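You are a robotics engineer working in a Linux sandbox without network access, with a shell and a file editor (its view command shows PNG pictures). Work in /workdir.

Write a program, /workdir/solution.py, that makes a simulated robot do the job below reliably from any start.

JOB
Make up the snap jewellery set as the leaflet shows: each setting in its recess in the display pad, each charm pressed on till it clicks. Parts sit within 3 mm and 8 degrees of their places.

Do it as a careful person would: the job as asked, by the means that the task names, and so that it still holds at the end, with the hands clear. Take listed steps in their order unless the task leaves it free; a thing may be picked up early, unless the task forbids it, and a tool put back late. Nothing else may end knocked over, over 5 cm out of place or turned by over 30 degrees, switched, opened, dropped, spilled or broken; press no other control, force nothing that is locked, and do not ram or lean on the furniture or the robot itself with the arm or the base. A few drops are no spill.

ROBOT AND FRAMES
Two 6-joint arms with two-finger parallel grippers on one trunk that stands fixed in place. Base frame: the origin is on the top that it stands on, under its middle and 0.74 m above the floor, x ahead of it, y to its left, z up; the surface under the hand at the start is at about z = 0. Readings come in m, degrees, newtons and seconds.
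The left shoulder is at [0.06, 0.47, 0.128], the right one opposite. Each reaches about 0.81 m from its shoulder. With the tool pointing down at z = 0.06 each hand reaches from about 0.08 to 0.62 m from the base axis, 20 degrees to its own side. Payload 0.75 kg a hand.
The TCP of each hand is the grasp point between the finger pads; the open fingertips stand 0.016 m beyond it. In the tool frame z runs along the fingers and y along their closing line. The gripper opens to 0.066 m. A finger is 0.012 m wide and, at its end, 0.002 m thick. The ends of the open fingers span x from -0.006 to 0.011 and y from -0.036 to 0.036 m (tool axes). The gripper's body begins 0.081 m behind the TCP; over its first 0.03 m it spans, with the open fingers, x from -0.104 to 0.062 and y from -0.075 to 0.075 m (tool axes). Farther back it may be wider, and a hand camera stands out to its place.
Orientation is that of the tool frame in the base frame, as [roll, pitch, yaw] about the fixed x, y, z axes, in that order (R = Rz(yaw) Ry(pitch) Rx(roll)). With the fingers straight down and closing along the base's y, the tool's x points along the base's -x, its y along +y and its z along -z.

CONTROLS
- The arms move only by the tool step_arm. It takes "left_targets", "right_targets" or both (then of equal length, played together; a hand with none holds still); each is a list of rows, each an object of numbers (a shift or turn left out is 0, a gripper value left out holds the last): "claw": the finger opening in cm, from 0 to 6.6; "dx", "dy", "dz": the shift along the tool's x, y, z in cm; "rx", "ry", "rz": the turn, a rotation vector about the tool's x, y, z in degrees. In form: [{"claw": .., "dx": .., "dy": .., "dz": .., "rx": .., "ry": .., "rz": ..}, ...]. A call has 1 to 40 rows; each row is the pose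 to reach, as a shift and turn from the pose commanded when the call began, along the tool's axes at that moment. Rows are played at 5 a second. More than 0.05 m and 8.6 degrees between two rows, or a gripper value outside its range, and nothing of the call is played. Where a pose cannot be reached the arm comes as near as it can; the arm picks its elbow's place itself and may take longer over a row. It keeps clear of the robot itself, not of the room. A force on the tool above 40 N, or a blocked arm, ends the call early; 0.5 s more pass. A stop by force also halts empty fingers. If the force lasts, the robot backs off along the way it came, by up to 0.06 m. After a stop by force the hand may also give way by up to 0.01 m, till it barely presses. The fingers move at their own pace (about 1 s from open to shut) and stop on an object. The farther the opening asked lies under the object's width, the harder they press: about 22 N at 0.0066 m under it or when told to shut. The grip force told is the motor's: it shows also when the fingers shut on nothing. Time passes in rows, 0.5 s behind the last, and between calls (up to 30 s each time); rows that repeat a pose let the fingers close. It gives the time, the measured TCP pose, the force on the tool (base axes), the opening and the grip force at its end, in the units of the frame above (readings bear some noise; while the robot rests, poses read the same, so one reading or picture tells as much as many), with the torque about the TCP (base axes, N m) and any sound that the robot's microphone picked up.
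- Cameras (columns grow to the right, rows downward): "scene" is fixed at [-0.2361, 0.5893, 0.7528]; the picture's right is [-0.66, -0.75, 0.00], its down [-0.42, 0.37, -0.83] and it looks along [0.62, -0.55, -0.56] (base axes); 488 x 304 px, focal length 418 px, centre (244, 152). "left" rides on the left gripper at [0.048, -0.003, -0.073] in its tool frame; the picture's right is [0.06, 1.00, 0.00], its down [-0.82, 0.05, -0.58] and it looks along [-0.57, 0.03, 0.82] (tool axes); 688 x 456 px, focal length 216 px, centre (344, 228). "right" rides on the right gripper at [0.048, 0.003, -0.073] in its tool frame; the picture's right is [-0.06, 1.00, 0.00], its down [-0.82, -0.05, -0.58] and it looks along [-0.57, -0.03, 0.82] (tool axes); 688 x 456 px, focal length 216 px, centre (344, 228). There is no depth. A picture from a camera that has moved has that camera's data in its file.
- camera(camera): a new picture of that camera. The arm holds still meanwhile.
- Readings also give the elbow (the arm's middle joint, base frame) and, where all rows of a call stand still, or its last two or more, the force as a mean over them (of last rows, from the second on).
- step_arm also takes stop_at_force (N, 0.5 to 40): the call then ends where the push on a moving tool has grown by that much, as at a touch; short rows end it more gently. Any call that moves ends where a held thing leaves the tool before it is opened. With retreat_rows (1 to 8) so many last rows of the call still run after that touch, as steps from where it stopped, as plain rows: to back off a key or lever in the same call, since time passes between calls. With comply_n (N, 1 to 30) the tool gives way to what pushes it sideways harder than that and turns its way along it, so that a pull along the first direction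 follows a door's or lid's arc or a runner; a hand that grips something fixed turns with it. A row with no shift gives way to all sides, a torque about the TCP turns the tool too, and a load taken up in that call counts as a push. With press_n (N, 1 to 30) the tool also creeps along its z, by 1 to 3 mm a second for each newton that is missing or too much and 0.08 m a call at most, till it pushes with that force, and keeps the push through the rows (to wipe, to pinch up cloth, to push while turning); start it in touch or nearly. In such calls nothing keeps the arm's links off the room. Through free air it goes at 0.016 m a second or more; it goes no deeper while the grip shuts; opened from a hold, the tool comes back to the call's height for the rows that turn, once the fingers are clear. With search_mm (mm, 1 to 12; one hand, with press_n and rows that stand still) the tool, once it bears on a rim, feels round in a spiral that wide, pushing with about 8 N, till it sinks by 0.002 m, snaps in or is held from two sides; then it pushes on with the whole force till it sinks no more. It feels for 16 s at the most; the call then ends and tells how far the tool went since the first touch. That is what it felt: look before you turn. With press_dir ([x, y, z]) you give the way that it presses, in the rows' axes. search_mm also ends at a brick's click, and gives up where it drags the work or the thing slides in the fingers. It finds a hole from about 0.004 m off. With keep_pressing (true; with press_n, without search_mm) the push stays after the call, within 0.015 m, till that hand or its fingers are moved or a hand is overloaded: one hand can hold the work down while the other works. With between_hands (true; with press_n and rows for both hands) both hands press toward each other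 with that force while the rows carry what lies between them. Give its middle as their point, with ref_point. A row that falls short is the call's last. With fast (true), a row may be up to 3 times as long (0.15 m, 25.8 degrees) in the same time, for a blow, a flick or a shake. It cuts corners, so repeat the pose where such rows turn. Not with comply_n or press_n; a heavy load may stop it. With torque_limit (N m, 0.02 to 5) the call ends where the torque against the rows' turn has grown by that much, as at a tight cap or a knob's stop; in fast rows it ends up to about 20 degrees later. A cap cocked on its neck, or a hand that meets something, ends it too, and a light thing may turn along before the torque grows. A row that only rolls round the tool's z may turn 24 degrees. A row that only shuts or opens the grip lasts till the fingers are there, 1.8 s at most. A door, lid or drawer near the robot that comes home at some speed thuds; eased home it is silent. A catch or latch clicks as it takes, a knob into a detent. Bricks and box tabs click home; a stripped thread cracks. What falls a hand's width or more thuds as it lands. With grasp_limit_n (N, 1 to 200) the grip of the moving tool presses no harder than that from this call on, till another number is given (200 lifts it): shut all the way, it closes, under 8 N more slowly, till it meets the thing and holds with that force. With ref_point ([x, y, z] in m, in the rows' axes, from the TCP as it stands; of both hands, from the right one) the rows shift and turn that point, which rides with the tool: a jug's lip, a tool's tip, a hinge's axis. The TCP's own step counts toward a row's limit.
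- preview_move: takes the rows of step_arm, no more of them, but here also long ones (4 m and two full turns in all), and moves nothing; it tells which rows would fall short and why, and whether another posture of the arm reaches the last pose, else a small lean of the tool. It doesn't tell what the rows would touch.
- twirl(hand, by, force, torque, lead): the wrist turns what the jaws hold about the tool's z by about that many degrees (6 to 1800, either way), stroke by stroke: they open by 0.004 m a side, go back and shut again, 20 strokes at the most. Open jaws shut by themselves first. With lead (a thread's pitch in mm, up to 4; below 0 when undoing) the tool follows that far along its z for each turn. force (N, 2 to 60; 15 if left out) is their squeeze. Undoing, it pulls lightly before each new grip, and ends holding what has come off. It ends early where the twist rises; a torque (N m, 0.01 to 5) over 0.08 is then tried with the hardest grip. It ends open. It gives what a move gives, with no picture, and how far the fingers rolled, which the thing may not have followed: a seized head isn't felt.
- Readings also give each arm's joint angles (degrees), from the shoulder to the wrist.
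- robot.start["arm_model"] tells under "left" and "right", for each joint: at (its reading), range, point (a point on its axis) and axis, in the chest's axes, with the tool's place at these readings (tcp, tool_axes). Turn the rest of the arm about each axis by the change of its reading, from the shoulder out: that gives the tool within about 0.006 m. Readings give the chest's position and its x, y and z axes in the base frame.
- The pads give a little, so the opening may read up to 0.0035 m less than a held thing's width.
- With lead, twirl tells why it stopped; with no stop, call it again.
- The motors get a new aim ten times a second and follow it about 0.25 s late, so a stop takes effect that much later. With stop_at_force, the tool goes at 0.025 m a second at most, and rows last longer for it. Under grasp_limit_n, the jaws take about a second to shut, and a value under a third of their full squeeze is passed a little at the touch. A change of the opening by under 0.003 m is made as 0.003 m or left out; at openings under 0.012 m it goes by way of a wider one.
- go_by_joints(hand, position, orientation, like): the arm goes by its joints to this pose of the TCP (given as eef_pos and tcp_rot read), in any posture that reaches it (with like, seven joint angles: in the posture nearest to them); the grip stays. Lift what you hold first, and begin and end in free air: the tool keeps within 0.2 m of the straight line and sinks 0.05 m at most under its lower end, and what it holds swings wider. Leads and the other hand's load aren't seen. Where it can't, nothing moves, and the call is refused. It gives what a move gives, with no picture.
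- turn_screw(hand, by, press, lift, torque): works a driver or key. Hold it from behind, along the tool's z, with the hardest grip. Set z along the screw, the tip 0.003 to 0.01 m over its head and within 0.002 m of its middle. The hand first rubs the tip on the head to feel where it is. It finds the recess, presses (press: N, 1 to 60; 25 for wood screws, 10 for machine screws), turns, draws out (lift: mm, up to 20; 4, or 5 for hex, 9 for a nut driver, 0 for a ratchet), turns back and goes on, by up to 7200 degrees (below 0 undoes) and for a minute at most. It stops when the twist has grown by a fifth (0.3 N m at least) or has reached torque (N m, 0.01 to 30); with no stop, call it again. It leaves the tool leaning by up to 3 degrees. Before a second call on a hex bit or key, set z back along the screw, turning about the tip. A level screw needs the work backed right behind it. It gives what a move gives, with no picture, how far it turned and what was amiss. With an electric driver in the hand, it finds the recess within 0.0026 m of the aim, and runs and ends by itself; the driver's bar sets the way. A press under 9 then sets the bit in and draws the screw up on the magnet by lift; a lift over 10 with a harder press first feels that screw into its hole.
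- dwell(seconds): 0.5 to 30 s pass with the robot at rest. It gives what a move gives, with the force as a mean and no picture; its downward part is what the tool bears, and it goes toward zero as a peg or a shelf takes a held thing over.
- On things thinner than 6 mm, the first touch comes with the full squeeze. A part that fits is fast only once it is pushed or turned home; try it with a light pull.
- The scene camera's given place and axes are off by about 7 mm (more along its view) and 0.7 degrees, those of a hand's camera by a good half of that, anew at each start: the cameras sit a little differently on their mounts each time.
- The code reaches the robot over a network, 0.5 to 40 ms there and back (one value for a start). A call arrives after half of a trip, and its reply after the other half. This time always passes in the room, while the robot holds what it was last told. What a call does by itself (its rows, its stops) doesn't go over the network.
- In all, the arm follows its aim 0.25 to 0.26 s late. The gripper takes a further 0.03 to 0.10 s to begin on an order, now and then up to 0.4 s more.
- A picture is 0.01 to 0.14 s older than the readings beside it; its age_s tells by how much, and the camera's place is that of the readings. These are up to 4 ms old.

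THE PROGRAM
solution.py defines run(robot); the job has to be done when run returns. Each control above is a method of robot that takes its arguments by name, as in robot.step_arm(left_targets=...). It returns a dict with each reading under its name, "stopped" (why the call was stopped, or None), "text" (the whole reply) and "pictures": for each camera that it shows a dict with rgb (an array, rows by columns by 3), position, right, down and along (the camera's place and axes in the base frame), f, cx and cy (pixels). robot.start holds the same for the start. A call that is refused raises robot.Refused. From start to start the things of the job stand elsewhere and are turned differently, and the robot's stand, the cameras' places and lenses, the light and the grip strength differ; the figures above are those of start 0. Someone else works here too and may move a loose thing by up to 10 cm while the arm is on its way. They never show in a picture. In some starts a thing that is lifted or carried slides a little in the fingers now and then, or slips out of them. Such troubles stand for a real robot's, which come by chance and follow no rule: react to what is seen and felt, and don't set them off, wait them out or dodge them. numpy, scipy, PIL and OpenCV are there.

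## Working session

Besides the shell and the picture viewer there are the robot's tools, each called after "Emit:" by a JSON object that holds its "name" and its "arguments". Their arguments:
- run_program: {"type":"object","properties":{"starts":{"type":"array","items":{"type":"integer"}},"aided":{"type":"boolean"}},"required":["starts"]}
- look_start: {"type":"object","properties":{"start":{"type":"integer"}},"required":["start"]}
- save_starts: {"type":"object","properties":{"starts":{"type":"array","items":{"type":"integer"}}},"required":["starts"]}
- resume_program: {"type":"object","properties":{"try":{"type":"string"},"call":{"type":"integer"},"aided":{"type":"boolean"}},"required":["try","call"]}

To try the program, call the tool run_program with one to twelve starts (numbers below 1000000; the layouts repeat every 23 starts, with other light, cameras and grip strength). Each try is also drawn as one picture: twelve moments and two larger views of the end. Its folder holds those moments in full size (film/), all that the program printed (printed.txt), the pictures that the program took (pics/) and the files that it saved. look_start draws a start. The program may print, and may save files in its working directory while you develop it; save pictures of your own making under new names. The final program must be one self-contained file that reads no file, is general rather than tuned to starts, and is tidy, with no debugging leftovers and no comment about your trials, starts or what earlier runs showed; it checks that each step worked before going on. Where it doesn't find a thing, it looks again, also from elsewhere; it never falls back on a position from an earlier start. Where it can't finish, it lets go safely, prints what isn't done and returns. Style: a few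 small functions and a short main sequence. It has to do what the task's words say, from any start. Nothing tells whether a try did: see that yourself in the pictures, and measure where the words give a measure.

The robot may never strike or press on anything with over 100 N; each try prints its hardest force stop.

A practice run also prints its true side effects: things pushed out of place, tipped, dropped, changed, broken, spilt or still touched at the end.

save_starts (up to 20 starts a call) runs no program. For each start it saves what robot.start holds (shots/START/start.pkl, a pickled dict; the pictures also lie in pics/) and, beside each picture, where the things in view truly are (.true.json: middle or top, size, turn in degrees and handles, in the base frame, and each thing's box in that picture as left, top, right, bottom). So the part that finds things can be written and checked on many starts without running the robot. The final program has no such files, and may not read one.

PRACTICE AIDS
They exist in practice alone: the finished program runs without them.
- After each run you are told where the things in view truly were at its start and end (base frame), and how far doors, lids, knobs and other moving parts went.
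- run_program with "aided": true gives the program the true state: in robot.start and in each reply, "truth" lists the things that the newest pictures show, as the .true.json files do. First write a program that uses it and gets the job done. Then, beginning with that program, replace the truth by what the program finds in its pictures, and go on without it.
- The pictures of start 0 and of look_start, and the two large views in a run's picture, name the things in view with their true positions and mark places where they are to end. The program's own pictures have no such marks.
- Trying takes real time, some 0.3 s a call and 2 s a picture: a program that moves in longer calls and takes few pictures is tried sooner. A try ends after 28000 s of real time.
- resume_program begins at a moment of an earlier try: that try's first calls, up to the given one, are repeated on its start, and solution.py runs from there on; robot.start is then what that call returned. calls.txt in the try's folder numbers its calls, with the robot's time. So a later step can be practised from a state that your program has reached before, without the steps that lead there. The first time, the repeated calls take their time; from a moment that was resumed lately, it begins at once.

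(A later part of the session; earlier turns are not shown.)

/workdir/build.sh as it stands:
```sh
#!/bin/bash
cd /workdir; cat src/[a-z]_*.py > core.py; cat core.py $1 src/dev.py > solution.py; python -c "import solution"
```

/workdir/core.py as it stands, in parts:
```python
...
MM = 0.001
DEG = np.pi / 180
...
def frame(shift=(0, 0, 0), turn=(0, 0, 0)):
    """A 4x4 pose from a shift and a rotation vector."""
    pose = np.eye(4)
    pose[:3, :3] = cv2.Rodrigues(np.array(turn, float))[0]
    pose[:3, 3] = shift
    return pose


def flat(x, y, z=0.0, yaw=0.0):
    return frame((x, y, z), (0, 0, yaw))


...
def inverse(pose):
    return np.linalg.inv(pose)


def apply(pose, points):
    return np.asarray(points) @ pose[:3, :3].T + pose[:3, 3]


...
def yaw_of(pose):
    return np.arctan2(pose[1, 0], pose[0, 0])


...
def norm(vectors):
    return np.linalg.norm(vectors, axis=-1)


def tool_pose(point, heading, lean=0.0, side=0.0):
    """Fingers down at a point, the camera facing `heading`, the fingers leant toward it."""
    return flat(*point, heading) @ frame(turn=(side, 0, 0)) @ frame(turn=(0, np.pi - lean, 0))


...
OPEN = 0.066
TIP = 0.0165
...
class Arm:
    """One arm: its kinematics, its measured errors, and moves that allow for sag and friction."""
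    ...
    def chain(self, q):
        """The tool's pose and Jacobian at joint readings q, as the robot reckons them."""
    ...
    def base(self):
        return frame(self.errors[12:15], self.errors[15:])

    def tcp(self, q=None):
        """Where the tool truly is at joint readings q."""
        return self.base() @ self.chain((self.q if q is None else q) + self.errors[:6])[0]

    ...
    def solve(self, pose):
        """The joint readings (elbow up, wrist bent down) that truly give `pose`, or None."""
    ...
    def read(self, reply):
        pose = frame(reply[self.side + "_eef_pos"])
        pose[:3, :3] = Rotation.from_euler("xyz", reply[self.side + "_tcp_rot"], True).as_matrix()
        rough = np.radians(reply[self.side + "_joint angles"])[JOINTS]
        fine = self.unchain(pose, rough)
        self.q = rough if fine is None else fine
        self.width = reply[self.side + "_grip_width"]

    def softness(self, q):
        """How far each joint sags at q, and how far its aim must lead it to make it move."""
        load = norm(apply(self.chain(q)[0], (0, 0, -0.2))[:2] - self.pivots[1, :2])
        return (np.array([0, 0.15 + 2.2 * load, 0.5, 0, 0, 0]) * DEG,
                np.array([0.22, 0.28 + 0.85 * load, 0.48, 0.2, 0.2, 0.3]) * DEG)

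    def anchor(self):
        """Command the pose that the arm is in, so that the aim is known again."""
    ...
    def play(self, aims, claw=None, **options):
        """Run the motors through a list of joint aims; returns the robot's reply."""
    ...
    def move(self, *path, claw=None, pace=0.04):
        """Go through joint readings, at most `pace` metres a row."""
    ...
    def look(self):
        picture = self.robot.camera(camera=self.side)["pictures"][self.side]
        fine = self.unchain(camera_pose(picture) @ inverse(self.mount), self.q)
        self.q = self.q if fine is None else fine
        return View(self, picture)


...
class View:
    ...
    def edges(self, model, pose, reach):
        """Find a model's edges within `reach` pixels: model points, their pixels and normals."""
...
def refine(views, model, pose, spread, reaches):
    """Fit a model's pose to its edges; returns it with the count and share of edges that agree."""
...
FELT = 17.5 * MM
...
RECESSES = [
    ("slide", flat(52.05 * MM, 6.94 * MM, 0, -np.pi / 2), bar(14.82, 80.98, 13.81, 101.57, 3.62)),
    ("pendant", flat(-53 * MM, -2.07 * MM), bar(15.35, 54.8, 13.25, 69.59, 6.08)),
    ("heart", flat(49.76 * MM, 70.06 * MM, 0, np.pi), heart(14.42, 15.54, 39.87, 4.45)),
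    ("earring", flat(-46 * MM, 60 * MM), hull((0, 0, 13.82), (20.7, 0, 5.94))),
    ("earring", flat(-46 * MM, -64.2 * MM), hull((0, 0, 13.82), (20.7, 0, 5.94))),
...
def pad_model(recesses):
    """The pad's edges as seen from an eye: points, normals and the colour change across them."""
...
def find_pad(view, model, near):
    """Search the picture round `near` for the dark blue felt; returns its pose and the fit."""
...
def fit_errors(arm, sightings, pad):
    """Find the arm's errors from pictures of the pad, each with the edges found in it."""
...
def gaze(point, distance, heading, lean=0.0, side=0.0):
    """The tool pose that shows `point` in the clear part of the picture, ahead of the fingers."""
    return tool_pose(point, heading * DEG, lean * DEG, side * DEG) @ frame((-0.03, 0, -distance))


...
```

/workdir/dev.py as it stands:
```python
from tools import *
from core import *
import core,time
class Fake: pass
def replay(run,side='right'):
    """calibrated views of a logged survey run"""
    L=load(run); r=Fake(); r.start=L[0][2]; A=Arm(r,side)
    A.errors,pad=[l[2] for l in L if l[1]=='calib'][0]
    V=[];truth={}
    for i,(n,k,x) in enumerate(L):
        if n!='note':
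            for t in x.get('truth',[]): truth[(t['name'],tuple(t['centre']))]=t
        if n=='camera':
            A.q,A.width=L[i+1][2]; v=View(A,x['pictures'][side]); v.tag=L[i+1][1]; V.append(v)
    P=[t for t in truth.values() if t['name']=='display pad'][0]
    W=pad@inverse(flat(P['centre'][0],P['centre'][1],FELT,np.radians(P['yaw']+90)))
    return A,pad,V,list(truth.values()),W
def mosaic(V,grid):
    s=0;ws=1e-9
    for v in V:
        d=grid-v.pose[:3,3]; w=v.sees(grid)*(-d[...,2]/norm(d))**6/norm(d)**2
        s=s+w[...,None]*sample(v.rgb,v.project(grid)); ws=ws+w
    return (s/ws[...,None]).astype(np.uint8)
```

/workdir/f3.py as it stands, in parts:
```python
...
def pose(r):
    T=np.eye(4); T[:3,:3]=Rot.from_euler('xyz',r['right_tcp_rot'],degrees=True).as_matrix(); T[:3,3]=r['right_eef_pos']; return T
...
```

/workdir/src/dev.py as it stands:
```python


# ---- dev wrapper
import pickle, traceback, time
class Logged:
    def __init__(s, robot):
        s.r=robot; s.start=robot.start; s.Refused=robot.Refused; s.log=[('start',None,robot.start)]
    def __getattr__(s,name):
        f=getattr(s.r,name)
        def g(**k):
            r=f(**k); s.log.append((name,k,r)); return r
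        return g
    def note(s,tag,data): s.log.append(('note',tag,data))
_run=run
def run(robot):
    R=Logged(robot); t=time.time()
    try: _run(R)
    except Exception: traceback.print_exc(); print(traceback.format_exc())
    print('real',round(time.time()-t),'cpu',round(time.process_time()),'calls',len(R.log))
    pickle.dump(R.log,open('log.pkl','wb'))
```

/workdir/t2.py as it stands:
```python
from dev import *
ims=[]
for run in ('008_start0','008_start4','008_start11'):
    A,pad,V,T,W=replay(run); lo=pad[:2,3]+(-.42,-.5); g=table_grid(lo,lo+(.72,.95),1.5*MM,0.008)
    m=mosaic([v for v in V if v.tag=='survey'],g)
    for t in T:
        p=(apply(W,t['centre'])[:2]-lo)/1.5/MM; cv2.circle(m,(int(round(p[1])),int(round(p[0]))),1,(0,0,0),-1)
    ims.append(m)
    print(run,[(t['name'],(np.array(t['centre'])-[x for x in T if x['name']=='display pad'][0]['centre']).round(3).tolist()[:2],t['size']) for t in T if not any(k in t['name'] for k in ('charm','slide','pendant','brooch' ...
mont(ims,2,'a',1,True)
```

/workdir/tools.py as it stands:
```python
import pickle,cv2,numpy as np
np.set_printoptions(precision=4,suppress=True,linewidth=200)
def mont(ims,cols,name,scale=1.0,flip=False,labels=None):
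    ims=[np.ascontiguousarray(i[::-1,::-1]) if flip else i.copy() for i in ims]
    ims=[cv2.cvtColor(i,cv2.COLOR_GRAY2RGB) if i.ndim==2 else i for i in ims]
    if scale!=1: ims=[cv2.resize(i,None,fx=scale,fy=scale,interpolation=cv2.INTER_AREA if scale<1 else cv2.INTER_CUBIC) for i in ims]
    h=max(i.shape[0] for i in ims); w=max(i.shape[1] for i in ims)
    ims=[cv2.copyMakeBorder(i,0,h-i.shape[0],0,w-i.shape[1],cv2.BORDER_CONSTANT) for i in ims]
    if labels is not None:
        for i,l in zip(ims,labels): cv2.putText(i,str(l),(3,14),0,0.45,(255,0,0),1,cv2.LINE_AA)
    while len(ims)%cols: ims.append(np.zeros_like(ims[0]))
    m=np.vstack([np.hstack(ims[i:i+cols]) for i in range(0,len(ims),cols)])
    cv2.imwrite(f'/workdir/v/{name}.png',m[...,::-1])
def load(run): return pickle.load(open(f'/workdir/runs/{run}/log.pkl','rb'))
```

View /workdir/v/a.png

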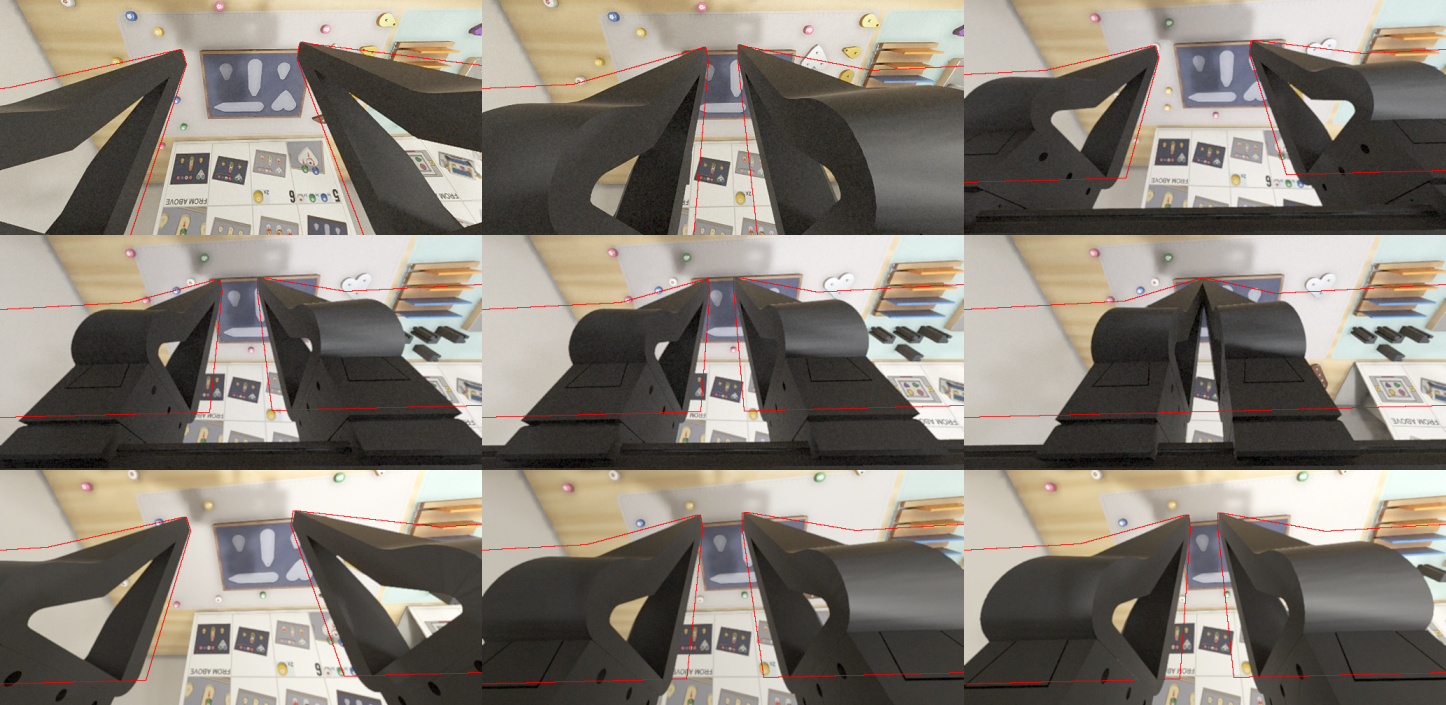

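```bash
cd /workdir && python - <<'E'
import re
s=open('dev.py').read()
s=s.replace("""    P=[t for t in truth.values() if t['name']=='display pad'][0]
    W=pad@inverse(flat(P['centre'][0],P['centre'][1],FELT,np.radians(P['yaw']+90)))
""","""    W=pad@inverse(flat(*true_pad(truth.values(),pad),FELT,0))
""")
s+='''
def true_pad(T,pad):
    off={'display pad':(0,0),'moulding base plate':(0,.562),'mould box leaflet':(.264,.562),'jewellery leaflet':(.264,0)}
    for k,o in off.items():
        for t in T:
            if t['name']==k:
                if abs(t['yaw']+90)>0.5: print('YAW',t)
                return np.array(t['centre'][:2])-o
    g=np.round((pad[:2,3]-(.375,-.188))/.05)*.05+(.375,-.188); print('guessed pad',g); return g
'''
open('dev.py','w').write(s)
E
python t2.py
```

```text
008_start0 
guessed pad [ 0.275 -0.188]
008_start4 []
008_start11 
```

View /workdir/v/a.png

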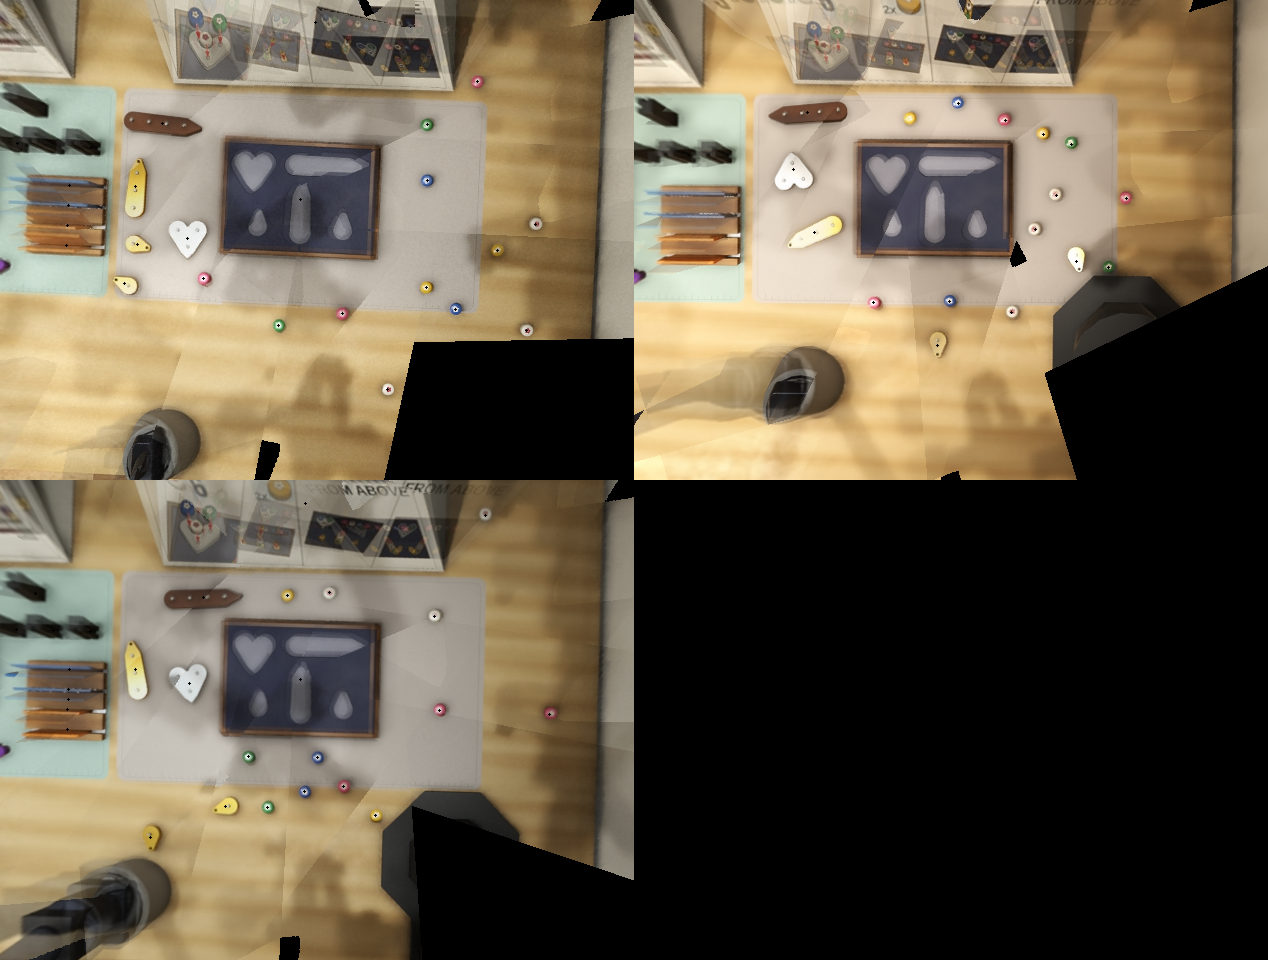

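```bash
cd /workdir && cat > t3.py <<'E'
from dev import *
import sys
D=[]
for run in sys.argv[1:]:
    L=load(run); r=Fake(); r.start=L[0][2]; A=Arm(r,'right')
    for i,l in enumerate(L):
        if l[1]=='move':
            q0,q,aim,q1=l[2]; q2=L[i+2][2][0]; load_=norm(apply(A.chain(q)[0],(0,0,-.2))[:2]-A.pivots[1,:2])
            D.append((np.degrees(q-q0),np.degrees(q1-q),np.degrees(q2-q1),load_,(A.chain(q1)[0]-A.chain(q)[0])[:3,3]*1000))
d,e,c,ld,p=[np.array(x) for x in zip(*D)]
for j in range(6):
    print(j,end=' ')
    for lo,hi in ((-999,-15),(-15,-3),(-3,-.1),(.1,3),(3,15),(15,999)):
        k=(d[:,j]>lo)&(d[:,j]<hi)
        print(f'[{k.sum():2d} {e[k,j].mean():5.2f} {e[k,j].std():4.2f}]' if k.any() else '[             ]',end=' ')
    print('creep',np.abs(c[:,j]).mean().round(3),np.abs(c[:,j]).max().round(2))
print(p.mean(0),p.std(0))
for s in (-1,1): k=d[:,1]*s>1; print(np.polyfit(ld[k],e[k,1],1))
E
python t3.py 008_start0 008_start4 008_start11
```

```text
0 [ 9 -0.03 0.19] [ 9  0.10 0.19] [ 8  0.09 0.08] [ 1 -0.04 0.00] [12  0.02 0.17] [19  0.06 0.27] creep 0.051 0.31
1 [10 -0.36 0.17] [15 -0.17 0.18] [ 6 -0.18 0.18] [ 2 -0.05 0.25] [ 8 -0.03 0.25] [18 -0.11 0.24] creep 0.067 0.39
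2 [19  0.12 0.36] [ 4  0.27 0.08] [ 4 -0.51 0.34] [ 4  0.22 0.24] [14  0.06 0.21] [14  0.11 0.31] creep 0.091 0.7
3 [ 6  0.05 0.19] [ 3 -0.08 0.21] [17 -0.14 0.13] [18  0.18 0.15] [             ] [ 6 -0.02 0.10] creep 0.059 0.26
4 [12  0.19 0.35] [15 -0.09 0.17] [ 2 -0.15 0.09] [ 7  0.14 0.22] [ 7 -0.01 0.34] [16  0.04 0.16] creep 0.082 0.45
5 [ 9  0.07 0.19] [ 2 -0.01 0.17] [13 -0.13 0.27] [13  0.09 0.21] [ 3 -0.11 0.11] [17 -0.04 0.17] creep 0.085 0.3
[-0.5053 -0.0103  0.4908] [1.0979 1.1948 0.9831]
[ 0.9465 -0.5695]
[-0.2247  0.0125]
```

```bash
cd /workdir && cat > x_common.py <<'E'
CAL=[(0.16,0,0,0),(0.12,-60,0,0),(0.12,35,22,0),(0.12,35,0,22),(0.10,35,-13,0),(0.12,35,0,-22),(0.12,120,0,0),(0.07,60,0,0)]
def snap(robot,arm,tag):
    v=arm.look(); robot.note(tag,(v.q,v.width)); return v
def calib(robot,R):
    model=pad_model(RECESSES)
    R.move(R.solve(gaze((0.33,-0.2,0),0.27,0,0)),claw=OPEN); v=snap(robot,R,'first')
    pad,n,share=find_pad(v,model,flat(0.33,-0.2))
    S=[(v,v.edges(model,pad,2))]; pad=flat(pad[0,3],pad[1,3],FELT,yaw_of(pad)); fit_errors(R,S,pad)
    for d,h,l,s in CAL:
        q=R.solve(gaze(pad[:3,3],d,h,l,s))
        if q is None: continue
        R.move(q); v=snap(robot,R,'cal')
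        p,n,share=refine([v],model,pad,[0.03]*3+[0.1]*3,(14,9,6,4,2))
        if share<0.5: p,n,share=find_pad(v,model,pad)
        if share>0.5: S.append((v,v.edges(model,p,2)))
        m=fit_errors(R,S,pad)
    robot.note('calib',(R.errors,pad)); return pad
def landing(arm,point):
    q=arm.q.copy(); k=[1,3,4]
    for _ in range(3):
        J=arm.base()[:3,:3]@arm.chain(q+arm.errors[:6])[1][:3]
        q[k]+=np.linalg.solve(J[:,k],point-arm.tcp(q)[:3,3])
    return q
def line_up(arm,pose,height,tol,claw=None):
    q=arm.solve(pose); q[1]+=height/arm.chain(q)[1][2,1]
    arm.move(q,claw=claw,pace=0.02); last=np.zeros(6); out=[]
    for _ in range(6):
        e=landing(arm,pose[:3,3])-arm.q; e[1]=0; out.append((e[3:5]*200).round(1).tolist())
        if norm(e)*0.2<tol: break
        sag,lead=arm.softness(arm.q); s=np.sign(e)*(np.abs(e)*0.2>tol/2)
        aim=np.where((s==last)&(s!=0),arm.aim+e,arm.q+e*np.abs(s)-sag+0.5*lead*s); last=s
        arm.play([aim,aim])
    print('  lineup',out)
def lower(arm,point,extra=0,rows=3,claw=None):
    sag,lead=arm.softness(arm.q); aim=arm.q-sag; aim[1]=landing(arm,point)[1]-sag[1]+lead[1]+extra
    return arm.play(list(np.linspace(arm.q-sag,aim,rows+1)[1:])+[aim],claw)
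def say(arm,tag,r,point):
    print(' ',tag,((arm.tcp()[:3,3]-point)*1000).round(1),'F',r['right_contact_force'],'w',r['right_grip_width'],r['right_grip_force'],r['stopped'] or '',[l for l in r['text'].split('\n') if not l.startswith(('left_','right_','chest','clock'))])
E
cat > x_phys.py <<'E'
def run(robot):
    R=Arm(robot,'right'); pad=calib(robot,R); W=pad@inverse(flat(.375,-.188,FELT))
    T=robot.start['truth']
    def part(k):
        t=T[k]; off,back={'hair':(0,45),'long':(90,30),'heart':(-90,13.5),'drop':(90,6.5)}.get(t['name'].split()[0],(0,0))
        return W@flat(*t['centre'][:2],0,(t['yaw']+off)*DEG)@flat(-back*MM,0)
    def pick(P,grip,width):
        G=P@grip; up=frame((0,0,0.06))
        R.move(R.solve(frame((0,0,0.1))@R.tcp()) if R.tcp()[2,3]<0.08 else R.q,R.solve(up@G),claw=OPEN); snap(robot,R,'hover')
        line_up(R,G,0.015,1*MM,min(OPEN,width+0.014)); r=lower(R,G[:3,3]); say(R,'down',r,G[:3,3])
        r=R.play([R.aim]*2,width-0.008); say(R,'shut',r,G[:3,3]); snap(robot,R,'held'); H=inverse(P)@R.tcp()
        r=R.move(R.solve(up@G),pace=0.02); say(R,'lift',r,G[:3,3]); snap(robot,R,'lifted')
        return H
    def over(G,h=0.012):
        R.move(R.solve(frame((0,0,0.04))@G)); snap(robot,R,'above'); line_up(R,G,h,0.4*MM); snap(robot,R,'lined')
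    def leave(G,width):
        sag,_=R.softness(R.q); r=R.play([R.q-sag]*2); say(R,'relax',r,G[:3,3])
        r=R.play([R.aim]*2,min(OPEN,width+0.008)); say(R,'open',r,G[:3,3]); snap(robot,R,'open')
        R.move(R.solve(frame((0,0,0.06))@G),pace=0.02); R.play([R.aim]*2,OPEN); snap(robot,R,'after')
    for k,rec,x,h,w in ((2,2,0.001,np.pi,0.058),(4,3,0,np.pi,0.026),(1,1,0.015,0,0.029)):
        print(T[k]['name']); H=pick(part(k),tool_pose((x,0,TIP+2.5*MM),h if k!=4 else 0),w)
        G=pad@RECESSES[rec][1]@frame((0,0,-2*MM))@H; over(G)
        r=lower(R,G[:3,3]); say(R,'down',r,G[:3,3])
        r=lower(R,G[:3,3],extra=0.6*DEG); say(R,'press',r,G[:3,3]); leave(G,w)
    for k,stud,off in ((11,(0,0),(0,0)),(5,(0.027,0),(0,0.002)),(13,(0.054,0),(0,-0.0035))):
        print(T[k]['name']); P=part(k); P=flat(*P[:3,3]); H=pick(P,tool_pose((-0.003,0,TIP+2.5*MM),0),0.018)
        G=pad@RECESSES[1][1]@frame((stud[0]+off[0],stud[1]+off[1],6*MM))@H; over(G)
        r=lower(R,G[:3,3]); say(R,'down',r,G[:3,3])
        for i in range(8):
            J=R.chain(R.q)[1]; d=J.T@np.array([0,0,-1,0,0,0.]); d=d/np.array([1,2,1.5,1,1,1]); d*=0.003/-(J@d)[2]
            r=R.play([R.aim+d]*2); say(R,'push%d'%i,r,G[:3,3])
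            if 'click' in r['text'] or r['stopped']: break
        if r['stopped']: R.anchor()
        snap(robot,R,'pressed'); leave(G,0.018)
E
./build.sh "x_common.py x_phys.py"
```

```text
(no output)
```

Emit:
{"name": "run_program", "arguments": {"starts": [0], "aided": true}}

```text
start 0: the program ran to its end; ended at 56 s after 45 calls; force stops 0; side effects: none; picture: runs/009_start0/film.png
truly, at the start (base frame, m): hair slide middle [0.479, 0.023, 0.006], turned -94.0 degrees; long pendant middle [0.382, 0.059, 0.006], turned -93.0 degrees; heart brooch middle [0.308, -0.022, 0.006], turned -88.0 degrees; drop earring middle [0.237, 0.069, 0.006], turned -23.0 degrees; drop earring middle [0.296, 0.052, 0.006], turned 165.0 degrees; pink snap charm middle [0.207, -0.259, 0.006], turned -89.0 degrees; white snap charm middle [0.096, -0.333, 0.006], turned 21.0 degrees; blue snap charm middle [0.412, -0.377, 0.006], turned 175.0 degrees; pink snap charm middle [0.564, -0.446, 0.006], turned -162.0 degrees; green snap charm middle [0.496, -0.373, 0.006], turned 27.0 degrees; white snap charm middle [0.195, -0.537, 0.006], turned 66.0 degrees; pink snap charm middle [0.25, -0.049, 0.006], turned 146.0 degrees; blue snap charm middle [0.222, -0.429, 0.006], turned 148.0 degrees; green snap charm middle [0.184, -0.165, 0.006], turned -11.0 degrees; white snap charm middle [0.355, -0.543, 0.006], turned -116.0 degrees; yellow snap charm middle [0.313, -0.487, 0.006], turned -149.0 degrees
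truly, at the end (base frame, m): hair slide middle [0.479, 0.023, 0.006], turned -94.0 degrees; long pendant middle [0.382, 0.059, 0.006], turned -93.0 degrees; heart brooch middle [0.411, -0.117, 0.021], turned -90.0 degrees; drop earring middle [0.237, 0.069, 0.006], turned -23.0 degrees; drop earring middle [0.296, 0.052, 0.006], turned 165.0 degrees; pink snap charm middle [0.207, -0.259, 0.006], turned -89.0 degrees; white snap charm middle [0.096, -0.333, 0.006], turned 21.0 degrees; blue snap charm middle [0.412, -0.377, 0.006], turned 175.0 degrees; green snap charm middle [0.496, -0.373, 0.006], turned 27.0 degrees; white snap charm middle [0.195, -0.537, 0.006], turned 66.0 degrees; pink snap charm middle [0.25, -0.049, 0.006], turned 146.0 degrees; blue snap charm middle [0.222, -0.429, 0.006], turned 148.0 degrees; green snap charm middle [0.184, -0.165, 0.006], turned -11.0 degrees; yellow snap charm middle [0.252, -0.384, 0.006], turned -77.0 degrees; display pad middle [0.375, -0.188, 0.009], turned -90.0 degrees; moulding base plate middle [0.375, 0.374, 0.033], turned -90.0 degrees
.5 0.6] F [-0.3, 0.2, -0.8] w 0.0568 21.6  ["right joints allow a turn about the tool's z of: [120.0, -220.0]"]
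  open [1.5 1.2 0.6] F [2.2, 1.4, -0.3] w 0.066 0.0  ["right joints allow a turn about the tool's z of: [120.0, -220.0]"]
drop earring
Traceback (most recent call last):
  File "solution.py", line 544, in run
    try: _run(R)
         ~~~~^^^
  File "solution.py", line 514, in run
    print(T[k]['name']); H=pick(part(k),tool_pose((x,0,TIP+2.5*MM),h if k!=4 else 0),w)
                           ~~~~^^^^^^^^^^^^^^^^^^^^^^^^^^^^^^^^^^^^^^^^^^^^^^^^^^^^^^^^
  File "solution.py", line 502, in pick
    R.move(R.solve(frame((0,0,0.1))@R.tcp()) if R.tcp()[2,3]<0.08 else R.q,R.solve(up@G),claw=OPEN); snap(robot,R,'hover')
    ~~~~~~^^^^^^^^^^^^^^^^^^^^^^^^^^^^^^^^^^^^^^^^^^^^^^^^^^^^^^^^^^^^^^^^^^^^^^^^^^^^^^^^^^^^^^^^^
  File "solution.py", line 191, in move
    sag, lead = self.softness(goal)
                ~~~~~~~~~~~~~^^^^^^
  File "solution.py", line 158, in softness
    load = norm(apply(self.chain(q)[0], (0, 0, -0.2))[:2] - self.pivots[1, :2])
                      ~~~~~~~~~~^^^
  File "solution.py", line 102, in chain
    for axis, pivot, angle in zip(self.axes, self.pivots, q - self.home):
                                                          ~~^~~~~~~~~~~
TypeError: unsupported operand type(s) for -: 'NoneType' and 'float'
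Traceback (most recent call last):
  File "solution.py", line 544, in run
    try: _run(R)
         ~~~~^^^
  File "solution.py", line 514, in run
    print(T[k]['name']); H=pick(part(k),tool_pose((x,0,TIP+2.5*MM),h if k!=4 else 0),w)
                           ~~~~^^^^^^^^^^^^^^^^^^^^^^^^^^^^^^^^^^^^^^^^^^^^^^^^^^^^^^^^
  File "solution.py", line 502, in pick
    R.move(R.solve(frame((0,0,0.1))@R.tcp()) if R.tcp()[2,3]<0.08 else R.q,R.solve(up@G),claw=OPEN); snap(robot,R,'hover')
    ~~~~~~^^^^^^^^^^^^^^^^^^^^^^^^^^^^^^^^^^^^^^^^^^^^^^^^^^^^^^^^^^^^^^^^^^^^^^^^^^^^^^^^^^^^^^^^^
  File "solution.py", line 191, in move
    sag, lead = self.softness(goal)
                ~~~~~~~~~~~~~^^^^^^
  File "solution.py", line 158, in softness
    load = norm(apply(self.chain(q)[0], (0, 0, -0.2))[:2] - self.pivots[1, :2])
                      ~~~~~~~~~~^^^
  File "solution.py", line 102, in chain
    for axis, pivot, angle in zip(self.axes, self.pivots, q - self.home):
                                                          ~~^~~~~~~~~~~
TypeError: unsupported operand type(s) for -: 'NoneType' and 'float'

real 99 cpu 11 calls 63
```

```bash
cd /workdir && head -12 runs/009_start0/printed.txt | cut -c1-170; sed -i "s/('left_','right_','chest','clock')/('left','right','chest','clock')/" x_common.py; sed -i 's/traceback.print_exc(); print(traceback.format_exc())/print(traceback.format_exc()[-700:])/' src/dev.py
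python - <<'E'
s=open('/workdir/x_phys.py').read()
s=s.replace("((2,2,0.001,np.pi,0.058),(4,3,0,np.pi,0.026),(1,1,0.015,0,0.029))","((1,1,0.015,0,0.029),)")
s=s.replace("tool_pose((x,0,TIP+2.5*MM),h if k!=4 else 0)","frame((x,0,4*MM))@tool_pose((0,0,0),0,35*DEG)@frame((0,0,-TIP))")
s=s.replace("up=frame((0,0,0.06))","up=frame((0,0,0.05))").replace("R.solve(frame((0,0,0.1))@R.tcp()) if R.tcp()[2,3]<0.08 else R.q,","")
open('/workdir/x_phys.py','w').write(s)
E
./build.sh "x_common.py x_phys.py"; python - <<'E'
from dev import *
L=load('009_start0'); r=Fake(); r.start=L[0][2]; A=Arm(r,'right'); A.errors,pad=[l[2] for l in L if l[1]=='calib'][0]
W=pad@inverse(flat(.375,-.188,FELT))
for l in (20,25,30,35):
    G=W@flat(.382,.059,0,-3*DEG)@frame((-.015,0,4*MM))@tool_pose((0,0,0),0,l*DEG)@frame((0,0,-TIP))
    print(l,A.solve(G),A.solve(frame((0,0,.05))@G))
E
```

```text
heart brooch
  lineup [[-0.2, 0.5]]
  down [ 0.3  0.2 -0.5] F [-1.0, -1.8, 1.1] w 0.066 0.0  ["right joints allow a turn about the tool's z of: [110.0, -230.0]"]
  shut [-0.   0.  -0.6] F [-2.3, -2.8, 1.1] w 0.0568 21.7  ["right joints allow a turn about the tool's z of: [110.0, -230.0]"]
  lift [-1.   1.2 60.9] F [-0.4, 0.6, -2.5] w 0.0568 22.1  ["right joints allow a turn about the tool's z of: [110.0, -230.0]"]
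  lineup [[-0.4, -0.1], [0.6, -0.4], [0.5, 0.1], [0.4, 0.2], [0.4, 0.2], [-1.5, 0.5]]
  down [0.4 0.7 1.7] F [-0.1, -0.2, 0.2] w 0.0568 22.1  ["right joints allow a turn about the tool's z of: [120.0, -220.0]"]
  press [0.6 0.6 0.5] F [-0.9, -1.9, 6.3] w 0.0568 21.8  ["right joints allow a turn about the tool's z of: [120.0, -220.0]"]
  relax [0.3 0.5 0.6] F [-0.3, 0.2, -0.8] w 0.0568 21.6  ["right joints allow a turn about the tool's z of: [120.0, -220.0]"]
  open [1.5 1.2 0.6] F [2.2, 1.4, -0.3] w 0.066 0.0  ["right joints allow a turn about the tool's z of: [120.0, -220.0]"]
drop earring
Traceback (most recent call last):
20 [ 1.1601  1.0132  0.6677 -0.3504  1.3575  1.3097] None
25 [ 1.1883  0.9804  0.7564 -0.4454  1.2928  1.3794] [ 1.1888  0.9512  0.6455 -0.4327  1.4205  1.3204]
30 [ 1.2158  0.9595  0.8269 -0.5449  1.2442  1.4555] [ 1.2163  0.9179  0.7388 -0.5268  1.3568  1.3886]
35 [ 1.2424  0.9481  0.8841 -0.6478  1.2099  1.5366] [ 1.2429  0.897   0.813  -0.6248  1.3093  1.4619]
```

Emit:
{"name": "run_program", "arguments": {"starts": [0], "aided": true}}

```text
start 0: the program ran to its end; ended at 153 s after 152 calls; force stops 0; side effects: none; picture: runs/010_start0/film.png
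truly, at the start (base frame, m): hair slide middle [0.479, 0.023, 0.006], turned -94.0 degrees; long pendant middle [0.382, 0.059, 0.006], turned -93.0 degrees; heart brooch middle [0.308, -0.022, 0.006], turned -88.0 degrees; drop earring middle [0.237, 0.069, 0.006], turned -23.0 degrees; drop earring middle [0.296, 0.052, 0.006], turned 165.0 degrees; pink snap charm middle [0.207, -0.259, 0.006], turned -89.0 degrees; white snap charm middle [0.096, -0.333, 0.006], turned 21.0 degrees; blue snap charm middle [0.412, -0.377, 0.006], turned 175.0 degrees; pink snap charm middle [0.564, -0.446, 0.006], turned -162.0 degrees; green snap charm middle [0.496, -0.373, 0.006], turned 27.0 degrees; white snap charm middle [0.195, -0.537, 0.006], turned 66.0 degrees; pink snap charm middle [0.25, -0.049, 0.006], turned 146.0 degrees; blue snap charm middle [0.222, -0.429, 0.006], turned 148.0 degrees; green snap charm middle [0.184, -0.165, 0.006], turned -11.0 degrees; white snap charm middle [0.355, -0.543, 0.006], turned -116.0 degrees; yellow snap charm middle [0.313, -0.487, 0.006], turned -149.0 degrees
truly, at the end (base frame, m): hair slide middle [0.479, 0.023, 0.006], turned -94.0 degrees; long pendant middle [0.352, -0.19, 0.021], turned -90.0 degrees; heart brooch middle [0.308, -0.022, 0.006], turned -88.0 degrees; drop earring middle [0.237, 0.069, 0.006], turned -23.0 degrees; drop earring middle [0.296, 0.052, 0.006], turned 165.0 degrees; pink snap charm middle [0.347, -0.187, 0.031], turned -95.0 degrees; white snap charm middle [0.096, -0.333, 0.006], turned 21.0 degrees; blue snap charm middle [0.412, -0.377, 0.006], turned 175.0 degrees; pink snap charm middle [0.564, -0.446, 0.006], turned -162.0 degrees; green snap charm middle [0.496, -0.373,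 0.006], turned 27.0 degrees; white snap charm middle [0.195, -0.537, 0.006], turned 66.0 degrees; pink snap charm middle [0.322, -0.191, 0.029], turned 144.0 degrees; blue snap charm middle [0.222, -0.429, 0.006], turned 148.0 degrees; green snap charm middle [0.377, -0.193, 0.031], turned -11.0 degrees; yellow snap charm middle [0.252, -0.384, 0.006], turned -77.0 degrees; display pad middle [0.375, -0.188, 0.009], turned -90.0 degrees
 [0.3, 1.7, 7.7] w 0.0172 18.2  []
  push3 [ 0.   0.1 -1.6] F [0.1, -0.7, 14.3] w 0.0172 17.6  []
  push4 [ 0.   0.1 -1.7] F [0.9, 0.6, 17.9] w 0.0172 16.4  []
  push5 [-0.1  0.1 -1.7] F [1.0, 2.2, 19.9] w 0.0172 17.4  []
  push6 [-0.1  0.  -1.8] F [2.2, 1.8, 25.2] w 0.0172 17.7  []
  push7 [-0.1 -0.1 -1.8] F [1.9, 3.2, 25.7] w 0.0172 17.5  []
  relax [-0.2  0.1 -1.3] F [0.1, 0.5, 0.7] w 0.0172 17.5  []
  open [-0.1 -0.  -1.1] F [1.5, 0.7, -1.3] w 0.026 0.0  []
pink snap charm
  lineup [[0.8, 0.7], [0.4, -1.2], [1.1, -1.3], [0.4, 1.5], [0.3, -1.2], [0.3, -1.1]]
  down [ 1.2 -1.   0.2] F [-0.2, -1.4, 0.6] w 0.032 0.1  []
  shut [ 1.3 -0.6  0.3] F [0.1, -1.1, 1.0] w 0.0172 15.9  []
  lift [ 0.1  0.  53. ] F [0.2, -0.2, -1.0] w 0.0172 15.9  []
  lineup [[1.2, -1.8], [1.3, -0.4], [-1.0, 0.4], [0.4, 0.4], [0.4, 0.3], [0.4, -1.6]]
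  down [-1.1  1.1  3.8] F [-2.7, -2.1, 4.0] w 0.0172 15.9  []
  push0 [-1.1  1.1  3.8] F [-1.4, -0.6, 7.2] w 0.0172 15.6  []
  push1 [-0.9  1.3  3.4] F [-0.9, -0.4, 10.1] w 0.0172 16.3  []
  push2 [-0.7  1.4  2.9] F [-1.6, 0.3, 12.5] w 0.0172 16.4  []
  push3 [-0.7  1.3  2.3] F [0.3, 1.0, 15.1] w 0.0172 16.3  []
  push4 [-1.3  1.1 -2.3] F [0.8, 2.9, 13.4] w 0.0176 16.6  []
  push5 [-1.6  1.1 -2.9] F [1.1, 1.9, 16.2] w 0.0172 16.3  []
  push6 [-1.6  1.  -3. ] F [1.6, 2.7, 17.9] w 0.0172 16.1  []
  push7 [-1.6  1.  -3.1] F [2.1, 1.9, 20.4] w 0.0172 16.2  []
  relax [-1.8  1.2 -2.8] F [0.5, 0.6, 0.3] w 0.0172 16.5  []
  open [-1.1  0.4 -2.5] F [0.4, -0.3, -0.9] w 0.0264 0.0  []
green snap charm
  lineup [[1.3, -0.1], [0.7, -1.5], [-0.9, -0.9], [-0.1, 0.5]]
  down [-0.  -0.4  0.3] F [-0.9, -1.6, 1.4] w 0.032 0.0  []
  shut [0.2 0.3 0.1] F [1.1, -0.3, 0.7] w 0.0172 15.9  []
  lift [ 0.   1.1 51.4] F [0.2, -0.1, -2.3] w 0.0172 15.7  []
  lineup [[-0.2, -0.2]]
  down [0.8 0.7 4.4] F [-1.8, -1.0, 6.0] w 0.0172 15.7  []
  push0 [0.9 0.7 4.3] F [-0.7, -0.3, 8.7] w 0.0172 16.2  []
  push1 [1.3 0.5 3.4] F [1.3, 0.9, 10.7] w 0.0172 15.6  []
  push2 [1.7 0.4 2.2] F [0.5, 0.3, 12.0] w 0.0172 16.0  []
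  push3 [1.8 0.5 1.2] F [2.1, 0.4, 13.7] w 0.0172 15.7  []
  push4 [ 1.   0.5 -0.9] F [2.5, 2.1, 14.8] w 0.0168 15.9  []
  push5 [ 0.3  0.5 -2.8] F [4.0, 1.9, 13.8] w 0.0168 14.8  []
  push6 [ 0.1  0.5 -2.9] F [3.5, 2.7, 19.7] w 0.0168 15.4  []
  push7 [ 0.   0.4 -2.9] F [3.1, 3.7, 20.8] w 0.0168 15.6  []
  relax [-0.3  0.6 -2.4] F [-0.7, -0.2, -1.1] w 0.0168 15.2  []
  open [ 0.1 -0.  -2.3] F [-0.7, -1.0, -1.1] w 0.026 0.1  []
real 280 cpu 12 calls 194
```

```bash
cd /workdir && cat runs/010_start0/printed.txt | cut -c1-170
```

```text
long pendant
  lineup [[-3.2, -0.2], [-1.8, -0.6], [0.7, 0.6]]
  down [0.3 0.9 1.1] F [-1.0, -4.1, 3.4] w 0.0432 0.0  []
  shut [-0.1  1.2  1.2] F [-1.7, -3.8, 2.9] w 0.0276 21.5  []
  lift [-1.1  0.9 47.3] F [0.2, 0.4, -1.6] w 0.0276 21.4  []
  lineup [[1.0, 0.4], [-1.4, -0.1], [-0.9, 0.7], [-0.7, 0.7], [-1.2, -1.2], [1.0, 0.1]]
  down [-0.2  1.   3.2] F [-4.3, -3.3, 8.9] w 0.0276 21.2  []
  press [-0.   1.1  3.3] F [-2.6, -3.5, 10.4] w 0.0276 21.5  []
  relax [-0.3  0.9  3.7] F [-0.3, 0.1, -1.8] w 0.0276 21.5  []
  open [0.3 1.5 3.8] F [0.5, -0.3, 0.1] w 0.0376 0.1  []
pink snap charm
  lineup [[0.7, 0.2]]
  down [ 0.3 -1.3 -0.6] F [-1.4, -2.2, 0.7] w 0.0316 0.0  []
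  shut [-0.2 -1.4 -1.6] F [-1.2, -2.2, 0.4] w 0.0172 17.5  []
  lift [ 1.2  0.7 51. ] F [0.7, 0.0, -1.0] w 0.0172 17.1  []
  lineup [[2.0, -0.2], [-0.2, -0.9], [-0.1, 1.2], [0.1, -0.4], [0.1, -0.6], [0.1, 1.2]]
  down [1.  0.5 6.2] F [-3.4, -4.9, 12.8] w 0.0172 16.7  []
  push0 [1.6 0.4 5.3] F [-1.6, -3.4, 13.9] w 0.0172 17.3  []
  push1 [ 0.5 -0.1 -0.7] F [-0.7, -0.1, 5.6] w 0.0172 17.4  []
  push2 [ 0.   0.1 -1.4] F [0.3, 1.7, 7.7] w 0.0172 18.2  []
  push3 [ 0.   0.1 -1.6] F [0.1, -0.7, 14.3] w 0.0172 17.6  []
  push4 [ 0.   0.1 -1.7] F [0.9, 0.6, 17.9] w 0.0172 16.4  []
  push5 [-0.1  0.1 -1.7] F [1.0, 2.2, 19.9] w 0.0172 17.4  []
  push6 [-0.1  0.  -1.8] F [2.2, 1.8, 25.2] w 0.0172 17.7  []
  push7 [-0.1 -0.1 -1.8] F [1.9, 3.2, 25.7] w 0.0172 17.5  []
  relax [-0.2  0.1 -1.3] F [0.1, 0.5, 0.7] w 0.0172 17.5  []
  open [-0.1 -0.  -1.1] F [1.5, 0.7, -1.3] w 0.026 0.0  []
pink snap charm
  lineup [[0.8, 0.7], [0.4, -1.2], [1.1, -1.3], [0.4, 1.5], [0.3, -1.2], [0.3, -1.1]]
  down [ 1.2 -1.   0.2] F [-0.2, -1.4, 0.6] w 0.032 0.1  []
  shut [ 1.3 -0.6  0.3] F [0.1, -1.1, 1.0] w 0.0172 15.9  []
  lift [ 0.1  0.  53. ] F [0.2, -0.2, -1.0] w 0.0172 15.9  []
  lineup [[1.2, -1.8], [1.3, -0.4], [-1.0, 0.4], [0.4, 0.4], [0.4, 0.3], [0.4, -1.6]]
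  down [-1.1  1.1  3.8] F [-2.7, -2.1, 4.0] w 0.0172 15.9  []
  push0 [-1.1  1.1  3.8] F [-1.4, -0.6, 7.2] w 0.0172 15.6  []
  push1 [-0.9  1.3  3.4] F [-0.9, -0.4, 10.1] w 0.0172 16.3  []
  push2 [-0.7  1.4  2.9] F [-1.6, 0.3, 12.5] w 0.0172 16.4  []
  push3 [-0.7  1.3  2.3] F [0.3, 1.0, 15.1] w 0.0172 16.3  []
  push4 [-1.3  1.1 -2.3] F [0.8, 2.9, 13.4] w 0.0176 16.6  []
  push5 [-1.6  1.1 -2.9] F [1.1, 1.9, 16.2] w 0.0172 16.3  []
  push6 [-1.6  1.  -3. ] F [1.6, 2.7, 17.9] w 0.0172 16.1  []
  push7 [-1.6  1.  -3.1] F [2.1, 1.9, 20.4] w 0.0172 16.2  []
  relax [-1.8  1.2 -2.8] F [0.5, 0.6, 0.3] w 0.0172 16.5  []
  open [-1.1  0.4 -2.5] F [0.4, -0.3, -0.9] w 0.0264 0.0  []
green snap charm
  lineup [[1.3, -0.1], [0.7, -1.5], [-0.9, -0.9], [-0.1, 0.5]]
  down [-0.  -0.4  0.3] F [-0.9, -1.6, 1.4] w 0.032 0.0  []
  shut [0.2 0.3 0.1] F [1.1, -0.3, 0.7] w 0.0172 15.9  []
  lift [ 0.   1.1 51.4] F [0.2, -0.1, -2.3] w 0.0172 15.7  []
  lineup [[-0.2, -0.2]]
  down [0.8 0.7 4.4] F [-1.8, -1.0, 6.0] w 0.0172 15.7  []
  push0 [0.9 0.7 4.3] F [-0.7, -0.3, 8.7] w 0.0172 16.2  []
  push1 [1.3 0.5 3.4] F [1.3, 0.9, 10.7] w 0.0172 15.6  []
  push2 [1.7 0.4 2.2] F [0.5, 0.3, 12.0] w 0.0172 16.0  []
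  push3 [1.8 0.5 1.2] F [2.1, 0.4, 13.7] w 0.0172 15.7  []
  push4 [ 1.   0.5 -0.9] F [2.5, 2.1, 14.8] w 0.0168 15.9  []
  push5 [ 0.3  0.5 -2.8] F [4.0, 1.9, 13.8] w 0.0168 14.8  []
  push6 [ 0.1  0.5 -2.9] F [3.5, 2.7, 19.7] w 0.0168 15.4  []
  push7 [ 0.   0.4 -2.9] F [3.1, 3.7, 20.8] w 0.0168 15.6  []
  relax [-0.3  0.6 -2.4] F [-0.7, -0.2, -1.1] w 0.0168 15.2  []
  open [ 0.1 -0.  -2.3] F [-0.7, -1.0, -1.1] w 0.026 0.1  []
real 280 cpu 12 calls 194
```

```bash
cd /workdir && python - <<'E'
from dev import *
L=load('010_start0')
keys=set()
for i,(n,k,r) in enumerate(L):
    if n=='step_arm':
        keys|=set(r)
        if any(w in r['text'].lower() for w in ('click','sound','thud','heard')): print(i,{a:b for a,b in r.items() if 'sound' in a},r['text'][-300:])
print(keys)
r=Fake(); r.start=L[0][2]; A=Arm(r,'right'); A.errors,pad=[l[2] for l in L if l[1]=='calib'][0]
ims=[];lab=[]
for i,(n,k,r) in enumerate(L):
    if n=='camera' and L[i+1][1] not in('first','cal'):
        ims.append(r['pictures']['right']['rgb'][110:270,264:424]); lab.append(L[i+1][1])
        print(L[i+1][1],[(t['name'][:6],t['centre'],t['tilt']) for t in r.get('truth',[]) if t['centre'][2]>0.0065 and 'charm' in t['name'] or 'pend' in t['name']][-2:]) if lab[-1] in('lined','pressed','open') else 0
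mont(ims[:7]+[ims[0]*0]+ims[7:],8,'a',1.15,labels=lab[:7]+['']+lab[7:])
E
```

```text
{'left_grip_force', 'left_eef_pos', 'right_tcp_rot', 'right_grip_force', 'right_torque', 'pictures', 'left_joint angles', 'left_torque', 'clock', 'right_eef_pos', 'right_elbow', 'chest axes', 'left_grip_width', 'right_contact_force', 'truth', 'right_grip_width', "right joints allow a turn about the tool's z of", 'left_mean force', 'right_joint angles', 'text', 'left_elbow', 'chest position', 'left_contact_force', 'left_tcp_rot', 'stopped', 'right_mean force'}
lined [('long p', [0.352, -0.187, 0.031], 2)]
open [('long p', [0.351, -0.189, 0.023], 5)]
lined [('long p', [0.351, -0.189, 0.023], 5), ('pink s', [0.324, -0.189, 0.042], 2)]
pressed [('long p', [0.352, -0.19, 0.021], 1), ('pink s', [0.322, -0.191, 0.029], 2)]
open [('long p', [0.352, -0.19, 0.021], 0), ('pink s', [0.322, -0.19, 0.029], 0)]
lined [('pink s', [0.349, -0.186, 0.042], 2), ('pink s', [0.322, -0.19, 0.029], 0)]
pressed [('pink s', [0.347, -0.187, 0.032], 5), ('pink s', [0.322, -0.191, 0.028], 0)]
open [('pink s', [0.348, -0.187, 0.031], 17), ('pink s', [0.322, -0.191, 0.029], 0)]
lined [('pink s', [0.322, -0.191, 0.029], 0), ('green ', [0.378, -0.191, 0.04], 2)]
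pressed [('pink s', [0.322, -0.191, 0.028], 0), ('green ', [0.378, -0.192, 0.031], 19)]
open [('pink s', [0.322, -0.191, 0.029], 0), ('green ', [0.377, -0.193, 0.031], 18)]
```

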